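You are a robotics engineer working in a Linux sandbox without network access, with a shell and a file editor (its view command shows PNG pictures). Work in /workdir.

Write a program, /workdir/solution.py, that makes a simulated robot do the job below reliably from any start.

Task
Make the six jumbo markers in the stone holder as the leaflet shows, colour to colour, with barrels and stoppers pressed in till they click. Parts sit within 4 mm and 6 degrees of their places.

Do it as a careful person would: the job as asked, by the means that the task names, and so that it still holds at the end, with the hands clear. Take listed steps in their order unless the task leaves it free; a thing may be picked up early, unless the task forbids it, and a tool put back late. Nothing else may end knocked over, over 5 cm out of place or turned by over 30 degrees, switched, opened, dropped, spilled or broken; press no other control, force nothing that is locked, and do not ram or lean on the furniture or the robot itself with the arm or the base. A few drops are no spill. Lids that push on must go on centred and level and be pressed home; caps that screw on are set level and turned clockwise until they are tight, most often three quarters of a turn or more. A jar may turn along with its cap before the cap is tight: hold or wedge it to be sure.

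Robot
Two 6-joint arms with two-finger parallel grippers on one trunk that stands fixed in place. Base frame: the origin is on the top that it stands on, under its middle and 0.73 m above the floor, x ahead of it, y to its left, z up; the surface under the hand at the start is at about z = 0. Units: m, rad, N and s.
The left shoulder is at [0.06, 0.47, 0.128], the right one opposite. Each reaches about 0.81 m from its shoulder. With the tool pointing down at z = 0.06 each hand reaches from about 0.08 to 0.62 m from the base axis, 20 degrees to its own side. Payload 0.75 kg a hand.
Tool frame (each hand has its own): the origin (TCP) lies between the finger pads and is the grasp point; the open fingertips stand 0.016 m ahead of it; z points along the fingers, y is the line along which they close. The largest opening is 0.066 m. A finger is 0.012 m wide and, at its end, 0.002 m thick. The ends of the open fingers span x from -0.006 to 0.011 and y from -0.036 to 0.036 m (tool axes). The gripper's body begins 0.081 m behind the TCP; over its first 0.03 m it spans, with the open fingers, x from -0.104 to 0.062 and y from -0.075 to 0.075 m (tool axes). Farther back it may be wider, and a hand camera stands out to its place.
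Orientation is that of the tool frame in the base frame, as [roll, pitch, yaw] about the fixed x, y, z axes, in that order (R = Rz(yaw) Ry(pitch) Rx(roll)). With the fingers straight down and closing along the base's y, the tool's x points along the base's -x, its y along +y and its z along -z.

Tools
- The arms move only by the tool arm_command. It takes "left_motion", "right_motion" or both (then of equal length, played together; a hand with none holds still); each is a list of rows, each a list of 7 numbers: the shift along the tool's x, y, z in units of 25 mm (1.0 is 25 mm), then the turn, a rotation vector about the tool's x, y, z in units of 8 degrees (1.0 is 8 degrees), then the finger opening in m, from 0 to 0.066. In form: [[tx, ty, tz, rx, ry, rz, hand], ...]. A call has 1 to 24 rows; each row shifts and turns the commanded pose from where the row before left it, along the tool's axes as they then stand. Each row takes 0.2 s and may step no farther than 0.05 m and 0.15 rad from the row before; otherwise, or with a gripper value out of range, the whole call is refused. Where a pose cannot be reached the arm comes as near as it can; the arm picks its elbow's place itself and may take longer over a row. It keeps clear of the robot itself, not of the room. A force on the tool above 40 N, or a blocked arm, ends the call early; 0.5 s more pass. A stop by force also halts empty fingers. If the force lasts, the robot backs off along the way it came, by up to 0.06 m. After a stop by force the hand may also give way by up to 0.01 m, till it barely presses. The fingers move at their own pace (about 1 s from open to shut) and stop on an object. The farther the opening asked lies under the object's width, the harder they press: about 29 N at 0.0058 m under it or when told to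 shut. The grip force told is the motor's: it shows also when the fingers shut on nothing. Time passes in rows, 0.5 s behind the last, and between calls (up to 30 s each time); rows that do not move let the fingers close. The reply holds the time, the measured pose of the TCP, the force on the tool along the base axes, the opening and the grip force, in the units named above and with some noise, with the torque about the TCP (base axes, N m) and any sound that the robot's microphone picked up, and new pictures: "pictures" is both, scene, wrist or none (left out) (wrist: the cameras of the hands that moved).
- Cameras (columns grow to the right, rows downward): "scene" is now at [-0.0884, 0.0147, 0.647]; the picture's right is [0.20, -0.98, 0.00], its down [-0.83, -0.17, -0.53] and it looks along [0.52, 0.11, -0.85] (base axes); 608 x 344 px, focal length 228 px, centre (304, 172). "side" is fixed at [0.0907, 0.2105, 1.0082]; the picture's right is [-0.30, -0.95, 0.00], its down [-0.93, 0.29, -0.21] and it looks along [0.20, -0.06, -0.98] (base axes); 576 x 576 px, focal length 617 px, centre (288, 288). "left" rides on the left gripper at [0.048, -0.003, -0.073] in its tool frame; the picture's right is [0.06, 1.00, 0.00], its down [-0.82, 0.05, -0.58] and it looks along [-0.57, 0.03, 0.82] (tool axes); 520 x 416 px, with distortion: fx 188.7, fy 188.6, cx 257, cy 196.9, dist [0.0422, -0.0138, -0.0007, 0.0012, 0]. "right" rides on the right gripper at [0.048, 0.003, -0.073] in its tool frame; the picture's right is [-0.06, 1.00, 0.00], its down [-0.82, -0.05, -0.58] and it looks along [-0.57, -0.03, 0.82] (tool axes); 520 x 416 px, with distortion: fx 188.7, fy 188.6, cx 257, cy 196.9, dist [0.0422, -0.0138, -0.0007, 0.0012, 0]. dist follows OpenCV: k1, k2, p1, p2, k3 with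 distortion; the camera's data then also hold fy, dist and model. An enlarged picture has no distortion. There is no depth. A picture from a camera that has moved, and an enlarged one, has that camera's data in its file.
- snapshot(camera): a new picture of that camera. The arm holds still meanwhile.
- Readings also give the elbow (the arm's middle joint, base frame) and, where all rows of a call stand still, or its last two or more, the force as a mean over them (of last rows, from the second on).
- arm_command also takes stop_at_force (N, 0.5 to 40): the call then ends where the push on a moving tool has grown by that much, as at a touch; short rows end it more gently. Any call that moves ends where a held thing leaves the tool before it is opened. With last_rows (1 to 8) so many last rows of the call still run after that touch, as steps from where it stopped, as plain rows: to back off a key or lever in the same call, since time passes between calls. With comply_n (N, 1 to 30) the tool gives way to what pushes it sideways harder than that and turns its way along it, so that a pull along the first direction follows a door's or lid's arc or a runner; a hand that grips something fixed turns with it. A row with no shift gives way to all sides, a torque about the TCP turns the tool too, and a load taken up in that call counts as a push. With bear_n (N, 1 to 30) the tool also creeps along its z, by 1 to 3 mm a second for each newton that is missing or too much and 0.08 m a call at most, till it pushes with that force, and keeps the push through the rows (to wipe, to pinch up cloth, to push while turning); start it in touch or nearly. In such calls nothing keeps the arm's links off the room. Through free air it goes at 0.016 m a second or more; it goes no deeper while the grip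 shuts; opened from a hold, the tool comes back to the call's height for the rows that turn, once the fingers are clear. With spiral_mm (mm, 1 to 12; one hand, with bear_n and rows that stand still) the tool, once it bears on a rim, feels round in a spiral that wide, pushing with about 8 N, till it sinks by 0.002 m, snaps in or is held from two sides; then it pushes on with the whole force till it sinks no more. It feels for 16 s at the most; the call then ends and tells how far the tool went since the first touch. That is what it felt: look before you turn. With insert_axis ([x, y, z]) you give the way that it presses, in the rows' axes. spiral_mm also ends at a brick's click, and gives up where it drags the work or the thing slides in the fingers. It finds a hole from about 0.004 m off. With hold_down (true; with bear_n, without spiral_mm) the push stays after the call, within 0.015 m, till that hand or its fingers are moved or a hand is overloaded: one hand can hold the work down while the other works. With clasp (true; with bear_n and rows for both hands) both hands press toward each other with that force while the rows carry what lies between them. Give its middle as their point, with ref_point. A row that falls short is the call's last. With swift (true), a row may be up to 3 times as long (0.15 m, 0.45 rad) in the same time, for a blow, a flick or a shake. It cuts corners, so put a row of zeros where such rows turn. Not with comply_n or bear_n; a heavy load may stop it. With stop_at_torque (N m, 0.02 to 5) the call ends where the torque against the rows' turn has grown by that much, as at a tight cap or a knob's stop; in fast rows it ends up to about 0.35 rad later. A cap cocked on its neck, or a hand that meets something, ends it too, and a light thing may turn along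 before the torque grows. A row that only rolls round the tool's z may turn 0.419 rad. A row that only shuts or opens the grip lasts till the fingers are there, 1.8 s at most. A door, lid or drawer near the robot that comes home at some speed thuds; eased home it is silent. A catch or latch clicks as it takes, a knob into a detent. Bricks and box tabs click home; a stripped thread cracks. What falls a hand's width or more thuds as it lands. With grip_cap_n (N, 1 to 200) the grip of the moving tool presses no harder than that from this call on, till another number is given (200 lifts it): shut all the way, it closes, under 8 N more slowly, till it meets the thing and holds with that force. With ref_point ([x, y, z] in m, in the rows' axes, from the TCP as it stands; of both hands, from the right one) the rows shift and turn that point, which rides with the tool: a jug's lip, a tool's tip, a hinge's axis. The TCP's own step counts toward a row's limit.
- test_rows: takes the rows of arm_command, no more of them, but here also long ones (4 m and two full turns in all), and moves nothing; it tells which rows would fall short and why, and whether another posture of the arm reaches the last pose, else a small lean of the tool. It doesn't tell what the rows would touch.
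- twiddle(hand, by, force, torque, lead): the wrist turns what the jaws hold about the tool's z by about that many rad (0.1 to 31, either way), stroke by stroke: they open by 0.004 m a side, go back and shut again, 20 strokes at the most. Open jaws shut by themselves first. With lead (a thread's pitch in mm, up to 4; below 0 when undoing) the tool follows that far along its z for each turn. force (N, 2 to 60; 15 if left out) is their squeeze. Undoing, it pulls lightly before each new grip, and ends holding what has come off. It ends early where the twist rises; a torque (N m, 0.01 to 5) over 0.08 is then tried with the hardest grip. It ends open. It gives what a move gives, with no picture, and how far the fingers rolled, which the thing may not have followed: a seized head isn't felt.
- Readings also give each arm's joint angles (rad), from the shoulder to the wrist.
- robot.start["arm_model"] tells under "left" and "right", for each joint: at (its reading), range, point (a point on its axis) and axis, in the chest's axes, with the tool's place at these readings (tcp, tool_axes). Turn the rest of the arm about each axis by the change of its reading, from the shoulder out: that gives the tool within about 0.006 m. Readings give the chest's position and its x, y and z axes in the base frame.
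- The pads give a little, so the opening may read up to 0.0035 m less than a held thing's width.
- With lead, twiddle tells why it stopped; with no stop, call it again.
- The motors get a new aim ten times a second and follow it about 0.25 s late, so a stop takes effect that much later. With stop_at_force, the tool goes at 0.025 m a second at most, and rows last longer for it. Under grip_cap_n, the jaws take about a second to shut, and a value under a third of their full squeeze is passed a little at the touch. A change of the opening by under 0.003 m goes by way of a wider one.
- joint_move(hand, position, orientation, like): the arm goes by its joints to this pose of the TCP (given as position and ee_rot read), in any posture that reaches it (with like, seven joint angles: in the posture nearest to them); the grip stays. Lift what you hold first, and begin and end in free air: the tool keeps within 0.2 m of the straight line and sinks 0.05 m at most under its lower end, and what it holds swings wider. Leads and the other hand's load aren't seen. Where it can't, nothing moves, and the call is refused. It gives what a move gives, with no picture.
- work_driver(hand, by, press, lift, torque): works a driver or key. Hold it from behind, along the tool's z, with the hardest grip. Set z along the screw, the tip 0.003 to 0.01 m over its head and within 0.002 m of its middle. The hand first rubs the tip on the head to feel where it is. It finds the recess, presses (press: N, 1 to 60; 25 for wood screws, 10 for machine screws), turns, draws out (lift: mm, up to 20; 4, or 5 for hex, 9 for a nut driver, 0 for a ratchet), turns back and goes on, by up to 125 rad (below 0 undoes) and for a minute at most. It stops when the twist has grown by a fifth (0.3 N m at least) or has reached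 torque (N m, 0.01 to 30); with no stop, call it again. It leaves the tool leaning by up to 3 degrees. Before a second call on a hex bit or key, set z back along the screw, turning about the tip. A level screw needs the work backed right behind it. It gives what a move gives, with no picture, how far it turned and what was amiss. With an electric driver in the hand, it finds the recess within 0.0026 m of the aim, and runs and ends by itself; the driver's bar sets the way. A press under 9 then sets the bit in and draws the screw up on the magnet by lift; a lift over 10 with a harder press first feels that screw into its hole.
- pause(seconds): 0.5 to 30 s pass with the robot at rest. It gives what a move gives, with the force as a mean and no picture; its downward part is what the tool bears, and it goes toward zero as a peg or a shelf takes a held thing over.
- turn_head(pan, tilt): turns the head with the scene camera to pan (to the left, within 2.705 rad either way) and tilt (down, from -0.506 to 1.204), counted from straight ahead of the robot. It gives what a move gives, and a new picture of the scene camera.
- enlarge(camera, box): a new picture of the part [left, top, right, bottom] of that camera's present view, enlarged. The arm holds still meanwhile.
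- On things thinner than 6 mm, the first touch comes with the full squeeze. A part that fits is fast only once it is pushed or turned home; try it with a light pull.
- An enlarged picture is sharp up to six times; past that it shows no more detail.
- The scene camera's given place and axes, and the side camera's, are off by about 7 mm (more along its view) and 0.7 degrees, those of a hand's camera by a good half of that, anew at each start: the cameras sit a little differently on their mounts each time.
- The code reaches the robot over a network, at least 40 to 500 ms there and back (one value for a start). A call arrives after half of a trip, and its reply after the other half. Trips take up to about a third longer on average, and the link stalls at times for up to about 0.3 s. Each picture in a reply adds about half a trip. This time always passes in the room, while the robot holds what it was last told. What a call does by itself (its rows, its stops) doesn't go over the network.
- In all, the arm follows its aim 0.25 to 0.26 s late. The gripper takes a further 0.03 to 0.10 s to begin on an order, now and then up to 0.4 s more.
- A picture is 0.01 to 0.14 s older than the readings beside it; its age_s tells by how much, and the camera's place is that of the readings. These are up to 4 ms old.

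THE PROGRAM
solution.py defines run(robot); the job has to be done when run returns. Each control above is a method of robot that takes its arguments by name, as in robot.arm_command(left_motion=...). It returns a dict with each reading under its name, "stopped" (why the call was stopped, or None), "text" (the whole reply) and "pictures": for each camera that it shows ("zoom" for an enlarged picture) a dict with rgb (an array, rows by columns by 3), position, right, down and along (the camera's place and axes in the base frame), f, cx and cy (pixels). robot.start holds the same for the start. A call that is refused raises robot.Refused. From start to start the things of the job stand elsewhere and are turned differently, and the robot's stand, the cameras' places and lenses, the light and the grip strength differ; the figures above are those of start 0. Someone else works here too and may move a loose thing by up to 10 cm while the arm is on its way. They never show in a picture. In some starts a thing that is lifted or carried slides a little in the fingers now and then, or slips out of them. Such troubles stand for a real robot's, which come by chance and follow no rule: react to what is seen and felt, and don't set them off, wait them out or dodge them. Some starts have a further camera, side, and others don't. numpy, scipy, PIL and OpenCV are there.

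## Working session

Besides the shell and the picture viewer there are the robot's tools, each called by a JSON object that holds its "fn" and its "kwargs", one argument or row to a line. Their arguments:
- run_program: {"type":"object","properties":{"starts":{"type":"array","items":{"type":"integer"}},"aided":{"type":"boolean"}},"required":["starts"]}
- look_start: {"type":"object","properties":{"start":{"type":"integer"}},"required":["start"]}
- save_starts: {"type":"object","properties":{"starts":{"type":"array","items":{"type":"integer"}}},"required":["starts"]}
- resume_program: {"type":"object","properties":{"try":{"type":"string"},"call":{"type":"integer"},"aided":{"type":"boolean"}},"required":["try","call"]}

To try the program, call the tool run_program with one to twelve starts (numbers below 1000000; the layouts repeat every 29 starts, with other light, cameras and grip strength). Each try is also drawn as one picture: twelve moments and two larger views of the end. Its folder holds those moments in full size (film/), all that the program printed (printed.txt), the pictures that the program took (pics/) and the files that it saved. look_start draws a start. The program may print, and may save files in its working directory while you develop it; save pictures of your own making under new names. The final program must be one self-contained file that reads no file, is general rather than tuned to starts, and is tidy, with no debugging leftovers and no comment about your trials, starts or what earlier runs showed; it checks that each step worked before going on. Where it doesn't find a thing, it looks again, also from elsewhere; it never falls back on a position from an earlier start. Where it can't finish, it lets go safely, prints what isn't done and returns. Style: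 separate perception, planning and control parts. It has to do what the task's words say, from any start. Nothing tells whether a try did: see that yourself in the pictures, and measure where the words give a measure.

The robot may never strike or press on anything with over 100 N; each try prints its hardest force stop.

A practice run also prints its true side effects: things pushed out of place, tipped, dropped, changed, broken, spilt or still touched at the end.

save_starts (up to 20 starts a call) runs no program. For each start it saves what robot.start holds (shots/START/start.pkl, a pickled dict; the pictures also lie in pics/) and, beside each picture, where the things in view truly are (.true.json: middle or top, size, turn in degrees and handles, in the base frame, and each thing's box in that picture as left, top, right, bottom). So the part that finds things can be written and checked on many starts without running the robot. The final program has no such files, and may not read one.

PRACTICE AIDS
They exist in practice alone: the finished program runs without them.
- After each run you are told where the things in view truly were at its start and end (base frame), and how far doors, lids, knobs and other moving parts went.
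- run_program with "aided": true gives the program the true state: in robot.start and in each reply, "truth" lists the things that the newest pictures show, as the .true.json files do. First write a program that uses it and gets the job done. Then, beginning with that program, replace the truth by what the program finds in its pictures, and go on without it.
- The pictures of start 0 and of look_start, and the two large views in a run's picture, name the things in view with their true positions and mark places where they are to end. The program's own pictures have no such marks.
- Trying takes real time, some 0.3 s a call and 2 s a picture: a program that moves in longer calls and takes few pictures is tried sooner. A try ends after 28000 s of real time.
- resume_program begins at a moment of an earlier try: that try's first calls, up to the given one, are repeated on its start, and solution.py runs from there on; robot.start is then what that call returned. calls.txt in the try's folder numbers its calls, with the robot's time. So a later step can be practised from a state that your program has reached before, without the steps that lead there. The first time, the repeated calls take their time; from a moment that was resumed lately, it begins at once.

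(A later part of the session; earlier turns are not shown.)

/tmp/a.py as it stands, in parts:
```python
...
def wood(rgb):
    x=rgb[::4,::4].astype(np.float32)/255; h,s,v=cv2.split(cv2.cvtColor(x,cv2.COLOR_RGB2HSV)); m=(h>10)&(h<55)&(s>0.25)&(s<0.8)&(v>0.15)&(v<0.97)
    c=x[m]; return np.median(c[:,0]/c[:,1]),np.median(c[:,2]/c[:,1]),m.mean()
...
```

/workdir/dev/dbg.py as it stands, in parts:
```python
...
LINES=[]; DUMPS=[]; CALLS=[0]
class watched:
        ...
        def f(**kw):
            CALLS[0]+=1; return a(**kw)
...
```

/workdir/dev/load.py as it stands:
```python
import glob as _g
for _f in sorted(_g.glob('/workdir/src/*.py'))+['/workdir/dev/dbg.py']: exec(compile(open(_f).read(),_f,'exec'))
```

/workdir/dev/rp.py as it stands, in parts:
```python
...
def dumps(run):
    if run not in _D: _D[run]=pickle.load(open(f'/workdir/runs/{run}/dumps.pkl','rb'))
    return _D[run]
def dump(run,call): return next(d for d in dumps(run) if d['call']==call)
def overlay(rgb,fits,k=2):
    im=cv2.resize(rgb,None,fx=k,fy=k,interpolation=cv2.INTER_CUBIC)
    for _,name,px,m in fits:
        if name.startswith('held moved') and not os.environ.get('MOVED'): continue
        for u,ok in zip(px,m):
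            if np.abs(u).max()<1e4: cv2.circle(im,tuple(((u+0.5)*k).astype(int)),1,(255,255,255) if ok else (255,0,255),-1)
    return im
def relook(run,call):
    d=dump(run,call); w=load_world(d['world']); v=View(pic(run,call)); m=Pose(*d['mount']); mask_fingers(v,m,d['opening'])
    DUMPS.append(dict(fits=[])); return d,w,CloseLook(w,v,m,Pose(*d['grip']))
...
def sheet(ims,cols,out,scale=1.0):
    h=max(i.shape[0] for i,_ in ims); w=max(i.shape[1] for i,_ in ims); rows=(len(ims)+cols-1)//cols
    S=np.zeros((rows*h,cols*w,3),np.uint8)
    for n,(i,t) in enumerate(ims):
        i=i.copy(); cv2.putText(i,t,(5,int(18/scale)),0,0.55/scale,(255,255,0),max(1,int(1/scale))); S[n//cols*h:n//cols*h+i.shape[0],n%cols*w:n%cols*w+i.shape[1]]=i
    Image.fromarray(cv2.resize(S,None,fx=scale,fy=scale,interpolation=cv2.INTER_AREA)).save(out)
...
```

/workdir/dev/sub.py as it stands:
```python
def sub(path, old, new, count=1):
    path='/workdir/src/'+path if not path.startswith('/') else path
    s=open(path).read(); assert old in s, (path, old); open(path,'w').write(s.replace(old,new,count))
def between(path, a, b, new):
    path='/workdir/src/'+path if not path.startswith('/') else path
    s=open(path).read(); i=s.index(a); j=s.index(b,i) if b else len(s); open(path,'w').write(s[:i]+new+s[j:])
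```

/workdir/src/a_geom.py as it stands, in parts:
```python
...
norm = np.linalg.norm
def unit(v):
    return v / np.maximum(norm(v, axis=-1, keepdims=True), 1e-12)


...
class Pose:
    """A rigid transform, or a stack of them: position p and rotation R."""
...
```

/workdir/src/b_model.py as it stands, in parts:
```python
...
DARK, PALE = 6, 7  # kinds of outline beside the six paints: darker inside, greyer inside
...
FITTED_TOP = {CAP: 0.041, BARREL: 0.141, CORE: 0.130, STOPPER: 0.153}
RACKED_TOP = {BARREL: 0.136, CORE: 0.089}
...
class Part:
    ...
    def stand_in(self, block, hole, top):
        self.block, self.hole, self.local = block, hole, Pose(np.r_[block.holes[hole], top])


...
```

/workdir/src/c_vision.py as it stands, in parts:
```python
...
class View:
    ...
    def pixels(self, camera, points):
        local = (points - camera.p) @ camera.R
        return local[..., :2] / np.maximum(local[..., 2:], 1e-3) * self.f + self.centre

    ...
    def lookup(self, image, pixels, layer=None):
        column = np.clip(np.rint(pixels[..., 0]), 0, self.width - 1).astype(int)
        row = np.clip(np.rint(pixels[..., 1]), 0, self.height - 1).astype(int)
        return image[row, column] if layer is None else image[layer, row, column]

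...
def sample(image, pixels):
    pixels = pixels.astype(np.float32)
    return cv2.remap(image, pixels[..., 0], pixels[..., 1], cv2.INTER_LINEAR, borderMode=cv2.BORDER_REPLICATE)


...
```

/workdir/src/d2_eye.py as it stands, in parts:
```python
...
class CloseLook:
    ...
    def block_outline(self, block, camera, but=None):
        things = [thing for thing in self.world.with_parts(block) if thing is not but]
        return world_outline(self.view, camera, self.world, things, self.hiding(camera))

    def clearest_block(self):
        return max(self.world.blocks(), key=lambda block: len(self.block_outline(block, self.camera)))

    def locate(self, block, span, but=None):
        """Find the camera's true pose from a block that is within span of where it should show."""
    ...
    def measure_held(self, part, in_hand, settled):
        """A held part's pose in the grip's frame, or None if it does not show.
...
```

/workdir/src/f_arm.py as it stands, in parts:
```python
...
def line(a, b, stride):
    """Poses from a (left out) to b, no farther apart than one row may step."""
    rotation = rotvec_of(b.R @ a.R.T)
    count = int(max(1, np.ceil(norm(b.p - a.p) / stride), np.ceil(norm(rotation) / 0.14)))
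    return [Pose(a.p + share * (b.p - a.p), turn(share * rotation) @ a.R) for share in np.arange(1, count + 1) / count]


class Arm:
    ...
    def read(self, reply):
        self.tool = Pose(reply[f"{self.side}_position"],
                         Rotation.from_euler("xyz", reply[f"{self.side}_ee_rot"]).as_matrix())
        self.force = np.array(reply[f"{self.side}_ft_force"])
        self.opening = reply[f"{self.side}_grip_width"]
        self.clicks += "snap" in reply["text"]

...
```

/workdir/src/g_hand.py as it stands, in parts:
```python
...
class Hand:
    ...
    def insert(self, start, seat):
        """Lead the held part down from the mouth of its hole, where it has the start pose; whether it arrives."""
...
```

```bash
cd /workdir; export OMP_NUM_THREADS=1 OPENBLAS_NUM_THREADS=1
cp -r src old/src_016
cat > dev/col.py <<'E'
exec(open('/workdir/dev/rp.py').read())
S=[]
for r in range(4):
    run=f'016_start{r}'
    for d in dumps(run):
        if d['kind']!='look': continue
        try: d,w,L=relook(run,d['call'])
        except Exception as e: print(e); continue
        v=L.view
        fr=[f for f in d['fits'] if f[1].startswith('locate') and f[0]==d['call']]
        if d['span']>0.02: continue
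        if not d['block']: continue
        if d['held']: L.held=[(w.named[d['held']].shape,Pose(*d['in_hand']))]
        if not L.locate(w.named[d['block']],d['span']): continue
        o=L.block_outline(w.named[d['block']],L.camera)
        rgb=v.smooth; free=v.masked==0
        med=np.median(rgb[free],axis=0)
        for k in range(8):
            oo=o[o.kinds==k]
            if len(oo)<5: continue
            px=v.pixels(L.camera,oo.points); al=v.pixels(L.camera,oo.points+1e-4*oo.tangents)-px; n=unit(np.c_[-al[:,1],al[:,0]])
            ow=v.pixels(L.camera,oo.points+1e-4*oo.outward)-px; n*=np.where((n*ow).sum(1,keepdims=True)<0,-1,1)
            S.append((r,d['side'],d['call'],k,v.lookup(rgb,px-4*n),v.lookup(rgb,px+4*n),med))
pickle.dump(S,open('/tmp/col.pkl','wb'))
E
time python3 dev/col.py
```

```text
real	2m11.957s
user	2m2.578s
sys	0m8.070s
```

```bash
cd /workdir; cat > dev/col2.py <<'E'
import pickle,numpy as np,cv2
S=pickle.load(open('/tmp/col.pkl','rb'))
cols=[(255,0,0),(255,140,0),(220,220,0),(0,200,0),(60,90,255),(200,0,255)]
ims=[]
for r in range(4):
  for side in('left','right'):
    im=np.zeros((450,450,3),np.uint8)
    for (rr,sd,c,k,ins,out,med) in S:
        if rr!=r or sd!=side or k>5: continue
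        for arr,col in((out,(120,120,120)),):
            ch=(arr+.005)/(arr+.005).sum(1,keepdims=True)
            for x in ch: cv2.circle(im,(int(x[0]*450),int(449-x[2]*560)),0,col,-1)
    for (rr,sd,c,k,ins,out,med) in S:
        if rr!=r or sd!=side or k>5: continue
        ch=(ins+.005)/(ins+.005).sum(1,keepdims=True)
        for x in ch: cv2.circle(im,(int(x[0]*450),int(449-x[2]*560)),0,cols[k],-1)
        m=med/med.sum(); cv2.circle(im,(int(m[0]*450),int(449-m[2]*560)),1,(255,255,255),-1)
    cv2.putText(im,f'{r} {side}',(300,20),0,.6,(255,255,255))
    for t in np.arange(0,1,.1): cv2.line(im,(int(t*450),445),(int(t*450),449),(255,255,255)); cv2.line(im,(0,int(449-t*560)),(4,int(449-t*560)),(255,255,255))
    ims.append(im)
cv2.imwrite('/tmp/see.png',np.vstack([np.hstack(ims[:4]),np.hstack(ims[4:])])[...,::-1])
np.set_printoptions(precision=2,suppress=True)
for k in range(6):
    for r in range(4):
        a=np.vstack([s[4] for s in S if s[0]==r and s[3]==k]); ch=(a+.005)/(a+.005).sum(1,keepdims=True)
        print(k,r,len(a),np.median(ch,0),np.percentile(ch,10,0),np.percentile(ch,90,0),np.percentile(a.max(1),[5,50]))
E
python3 dev/col2.py
```

```text
0 0 2698 [0.68 0.19 0.13] [0.55 0.14 0.09] [0.76 0.26 0.19] [0.32 0.52]
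0 1 789 [0.68 0.18 0.13] [0.54 0.13 0.09] [0.77 0.26 0.2 ] [0.26 0.43]
0 2 3365 [0.69 0.17 0.14] [0.59 0.14 0.11] [0.75 0.24 0.18] [0.26 0.43]
0 3 2774 [0.66 0.2  0.14] [0.57 0.14 0.1 ] [0.76 0.26 0.18] [0.18 0.37]
1 0 3852 [0.6  0.3  0.09] [0.53 0.29 0.04] [0.66 0.32 0.17] [0.36 0.6 ]
1 1 1224 [0.63 0.29 0.09] [0.56 0.27 0.04] [0.68 0.3  0.16] [0.28 0.49]
1 2 3787 [0.61 0.3  0.09] [0.54 0.29 0.04] [0.65 0.32 0.15] [0.29 0.51]
1 3 3649 [0.62 0.3  0.09] [0.55 0.28 0.04] [0.67 0.31 0.16] [0.22 0.45]
2 0 4572 [0.51 0.42 0.07] [0.46 0.38 0.01] [0.55 0.45 0.15] [0.33 0.59]
2 1 1882 [0.53 0.41 0.07] [0.49 0.37 0.02] [0.56 0.43 0.13] [0.25 0.51]
2 2 3621 [0.51 0.44 0.05] [0.48 0.39 0.01] [0.54 0.47 0.11] [0.26 0.51]
2 3 4448 [0.51 0.42 0.06] [0.46 0.38 0.01] [0.55 0.45 0.14] [0.22 0.43]
3 0 4520 [0.25 0.52 0.22] [0.17 0.42 0.19] [0.36 0.6  0.24] [0.15 0.36]
3 1 1063 [0.27 0.51 0.22] [0.2  0.38 0.18] [0.43 0.58 0.24] [0.12 0.27]
3 2 3936 [0.21 0.54 0.24] [0.14 0.43 0.19] [0.36 0.61 0.27] [0.16 0.31]
3 3 3772 [0.25 0.52 0.22] [0.17 0.4  0.18] [0.39 0.61 0.26] [0.13 0.28]
4 0 4497 [0.19 0.28 0.53] [0.13 0.26 0.39] [0.29 0.32 0.6 ] [0.22 0.41]
4 1 976 [0.26 0.28 0.48] [0.15 0.26 0.41] [0.31 0.28 0.57] [0.14 0.27]
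4 2 3902 [0.17 0.27 0.57] [0.11 0.25 0.44] [0.27 0.28 0.64] [0.22 0.41]
4 3 2788 [0.18 0.28 0.56] [0.12 0.25 0.42] [0.29 0.3  0.61] [0.2  0.36]
5 0 3466 [0.38 0.2  0.43] [0.34 0.16 0.36] [0.4  0.28 0.46] [0.19 0.38]
5 1 539 [0.4  0.2  0.38] [0.39 0.16 0.29] [0.45 0.26 0.45] [0.11 0.26]
5 2 2815 [0.35 0.18 0.47] [0.32 0.15 0.38] [0.38 0.25 0.52] [0.16 0.32]
5 3 2505 [0.38 0.2  0.43] [0.35 0.15 0.32] [0.43 0.26 0.47] [0.14 0.26]
```

View /tmp/see.png

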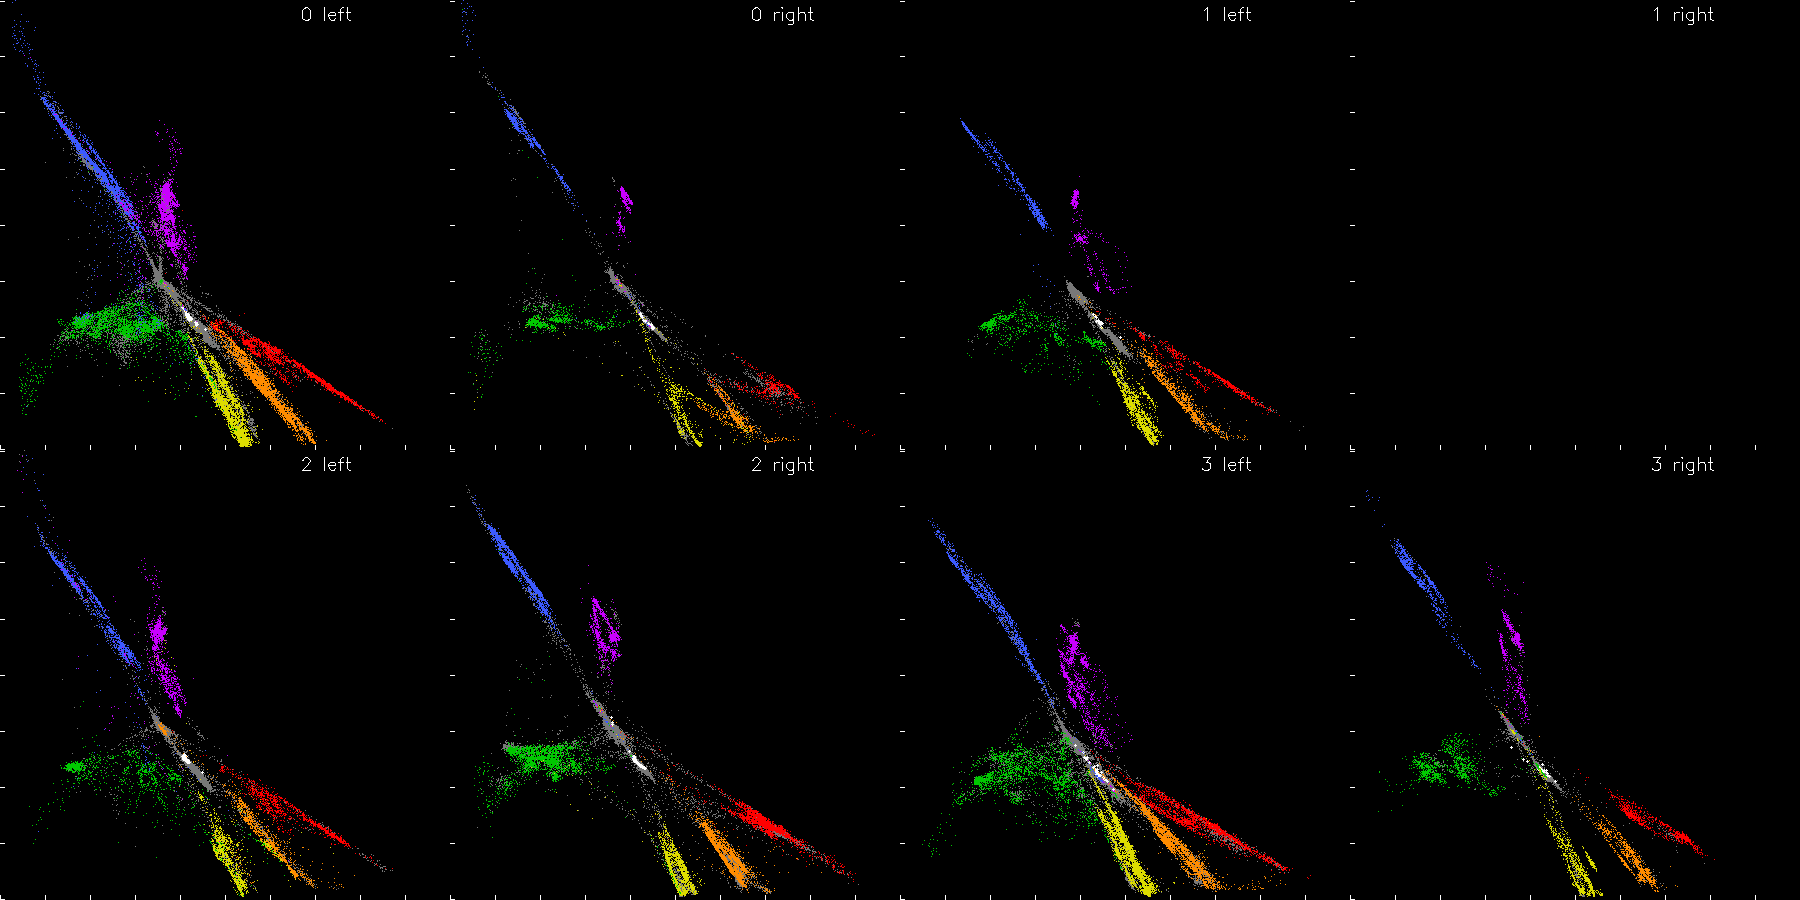

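```bash
cd /workdir; export OMP_NUM_THREADS=1 OPENBLAS_NUM_THREADS=1; cat > /tmp/e1.py <<'E'
import sys; sys.path.insert(0,'/workdir/dev')
from sub import *
between('c_vision.py','# Lowest hue','    def pixels(self','''# Colours as shares of red, green and blue. Shade and sheen move a paint along the line to the table's wood.
WOOD = np.array([0.43, 0.34, 0.23], np.float32)
PAINTS = np.array([(0.76, 0.14, 0.10), (0.66, 0.29, 0.05), (0.53, 0.44, 0.03),
                   (0.19, 0.59, 0.22), (0.14, 0.26, 0.60), (0.37, 0.16, 0.47)], np.float32)
HUES = unit(PAINTS - WOOD)
NARROW = np.array([2.0, 2.0, 2.0, 0.7, 1.5, 1.0], np.float32)     # how much a step aside of that line counts
FAINTEST = np.array([0.13, 0.13, 0.11, 0.10, 0.22, 0.11], np.float32)  # the least tint of a painted pixel


def soft(x, width):
    return np.clip(x / width + 0.5, 0.0, 1.0)


def shares(rgb):
    return (rgb + 0.01 * WOOD) / (rgb.sum(-1, keepdims=True) + 0.01)


def tint(rgb, paint):
    """How far a colour lies from the wood's toward a paint's."""
    away = shares(rgb) - WOOD
    along = (away * HUES[paint]).sum(-1)
    return np.maximum(along - NARROW[paint] * np.sqrt(np.maximum((away ** 2).sum(-1) - along ** 2, 0.0)), -0.03)


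def white_balanced(rgb):
    """The picture with the table's wood brought to its usual colour."""
    colours = shares(rgb[::6, ::6].reshape(-1, 3))
    wooden = colours[(norm(colours - WOOD, axis=1) < 0.085) & (rgb[::6, ::6].max(-1).ravel() > 0.25)]
    return rgb * np.clip(WOOD / np.median(np.vstack([wooden, WOOD]), axis=0), 0.88, 1.12)


class View:
    """An undistorted picture, its camera as stated, and where it shows each paint and where it is dark."""

    def __init__(self, picture):
        self.rgb = white_balanced(picture["rgb"].astype(np.float32) / 255)
        self.height, self.width = self.rgb.shape[:2]
        self.f = picture["f"]
        self.centre = np.array([picture["cx"], picture["cy"]]) - 0.5
        axes = np.column_stack([picture["right"], picture["down"], picture["along"]])
        self.stated = Pose(picture["position"], Rotation.from_matrix(axes).as_matrix())
        self.smooth = cv2.GaussianBlur(self.rgb, (0, 0), 0.7)
        _, self.saturation, self.value = cv2.split(cv2.cvtColor(self.smooth, cv2.COLOR_RGB2HSV))
        layers = [soft(tint(self.smooth, paint) - FAINTEST[paint], 0.06) * soft(self.value - 0.055, 0.03)
                  for paint in range(6)]
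        layers.append(soft(0.55 - self.value / np.median(self.value), 0.2))
        self.paints = np.array([cv2.blur(layer.astype(np.float32), (3, 3)) for layer in layers])
        self.masked = np.zeros(self.rgb.shape[:2], np.uint8)  # pixels that the fingers cover

''')
between('c_vision.py','    offsets = np.arange(-reach - 4','    best = middle','''    offsets = np.arange(-reach - 5, reach + 5.01, 0.5)
    rungs = expected[:, None] + offsets[None, :, None] * normals[:, None]
    colours, smooth = sample(view.rgb, rungs), sample(view.smooth, rungs)
    _, saturation, value = cv2.split(cv2.cvtColor(smooth, cv2.COLOR_RGB2HSV))
    kinds = outline.kinds[:, None]
    painted = tint(smooth, np.minimum(kinds, 5)) * soft(value - 0.045, 0.03)
    likeness = np.select([kinds == DARK, kinds == PALE], [-np.log(value + 0.05) / 0.35, -saturation / 0.35], painted / 0.08)

    middle = np.arange(10, len(offsets) - 10)
    before, after = colours[:, middle - 2], colours[:, middle + 2]
    contrast = norm(after - before, axis=2) / (norm(after + before, axis=2) / 2 + 0.08)
    fitting = np.maximum(likeness[:, middle - 5], likeness[:, middle - 10]) - likeness[:, middle + 5]
    score = np.minimum(fitting, 1) * (fitting > 0.4) * contrast * np.exp(-0.5 * (offsets[middle] / reach) ** 2)
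''')
E
python3 /tmp/e1.py; cat dev/load.py
cat > dev/bench.py <<'E'
exec(open('/workdir/dev/rp.py').read())
import time
def nominal(w):
    for p in w.parts.values():
        if p.block is w.holder and p.local: p.stand_in(w.holder,p.hole,FITTED_TOP[p.shape])
        elif p.block and p.local: p.stand_in(p.block,p.hole,RACKED_TOP[p.shape])
def looks(runs,step=1):
    n=0
    for run in runs:
        for d in dumps(run):
            if d['kind']=='look':
                n+=1
                if n%step==0: yield run,d['call']
E
cat > /tmp/b1.py <<'E'
exec(open('/workdir/dev/bench.py').read())
R={}
for run,call in looks([f'016_start{i}' for i in range(4)],3):
    d,w,L=relook(run,call); nominal(w)
    if not d['block']: continue
    old=[f for f in d['fits'] if f[1].startswith('locate') and f[0]==call]
    if d['held']: L.held=[(w.named[d['held']].shape,Pose(*d['in_hand']))]
    L.locate(w.named[d['block']],d['span']); new=DUMPS[-1]['fits'][-1]
    R.setdefault((d['block'],d['span']),[]).append((old[0][3].mean() if old else 0,new[3].mean(),new[3].sum(),run[-1],call))
for k,v in R.items():
    a=np.array([x[:3] for x in v]); print(k,len(v),np.percentile(a[:,0],[0,10,50]),np.percentile(a[:,1],[0,10,50]),[x[3:] for x in v if x[1]<0.6])
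E
time python3 /tmp/b1.py
```

```text
import glob as _g
for _f in sorted(_g.glob('/workdir/src/*.py'))+['/workdir/dev/dbg.py']: exec(compile(open(_f).read(),_f,'exec'))
('barrel rack', 0.006) 8 [0.59 0.67 0.79] [0.77 0.87 0.94] []
('holder', 0.004) 22 [0.41 0.48 0.73] [0.59 0.64 0.8 ] [('3', 418)]
('barrel rack', 0.012) 8 [0.31 0.52 0.83] [0.83 0.86 0.95] []
('holder', 0.012) 38 [0.44 0.47 0.72] [0.51 0.63 0.74] [('0', 280), ('3', 709), ('3', 775)]
('barrel rack', 0.04) 8 [0.36 0.6  0.81] [0.89 0.92 0.98] []
('holder', 0.04) 20 [0.42 0.48 0.68] [0.65 0.66 0.8 ] []
('core rack', 0.006) 7 [0.67 0.7  0.84] [0.61 0.65 0.9 ] []
('core rack', 0.004) 1 [0.92 0.92 0.92] [0.94 0.94 0.94] []
('core rack', 0.012) 8 [0.72 0.81 0.91] [0.73 0.82 0.92] []
('core rack', 0.04) 6 [0.8  0.82 0.88] [0.82 0.86 0.91] []
real	1m34.525s
user	1m28.213s
sys	0m4.867s
```

```bash
cd /workdir; export OMP_NUM_THREADS=1 OPENBLAS_NUM_THREADS=1; cat > dev/see2.py <<'E'
exec(open('/workdir/dev/bench.py').read())
# usage: see2.py cols scale run:call ...   (refit with the present code, nominal parts)
ims=[]
for a in sys.argv[3:]:
    run,call=a.split(':'); call=int(call); d,w,L=relook(run,call)
    if not os.environ.get('RAW'): nominal(w)
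    if d['held']: L.measure_held(w.named[d['held']],Pose(*d['in_hand']),d['settled'])
    L.locate(w.named[d['block']] if d['block'] else L.clearest_block(),d['span'])
    ims.append((overlay(pic(run,call)['rgb'],DUMPS[-1]['fits']),a)); print(a); print('\n'.join(LINES)); LINES.clear()
sheet(ims,int(sys.argv[1]),'/tmp/see.png',float(sys.argv[2]))
E
python3 dev/see2.py 2 0.9 016_start3:709 016_start3:775 016_start0:280 016_start2:754
```

```text
016_start3:709
    held kept yellow stopper 55 0.96 [-3.23  0.08  9.56] 27.0 [ 6.31  0.03 28.27]
    held moved yellow stopper 31 0.62 [3.21 0.14 2.66] 9.32 [ 6.61  0.02 23.38]
    locate holder 370 0.6 [ 2.65 -5.37  4.91] [1.32 0.79 0.04]
016_start3:775
    locate holder 304 0.51 [-1.01 -5.33  1.89] [ 0.87 -0.32  0.28]
016_start0:280
    locate holder 246 0.59 [-0.4   0.72 -2.8 ] [-0.35 -0.04  0.37]
016_start2:754
    held kept green stopper 40 0.83 [-3.46 -0.1   7.04] 26.4 [ 5.88 -0.07 25.85]
    held moved green stopper 18 0.55 [ 1.01 -0.02  6.55] -5.67 [-1.06 -0.02 27.45]
    locate holder 396 0.73 [-0.83 -1.82  2.01] [ 0.06 -0.28  0.1 ]
```

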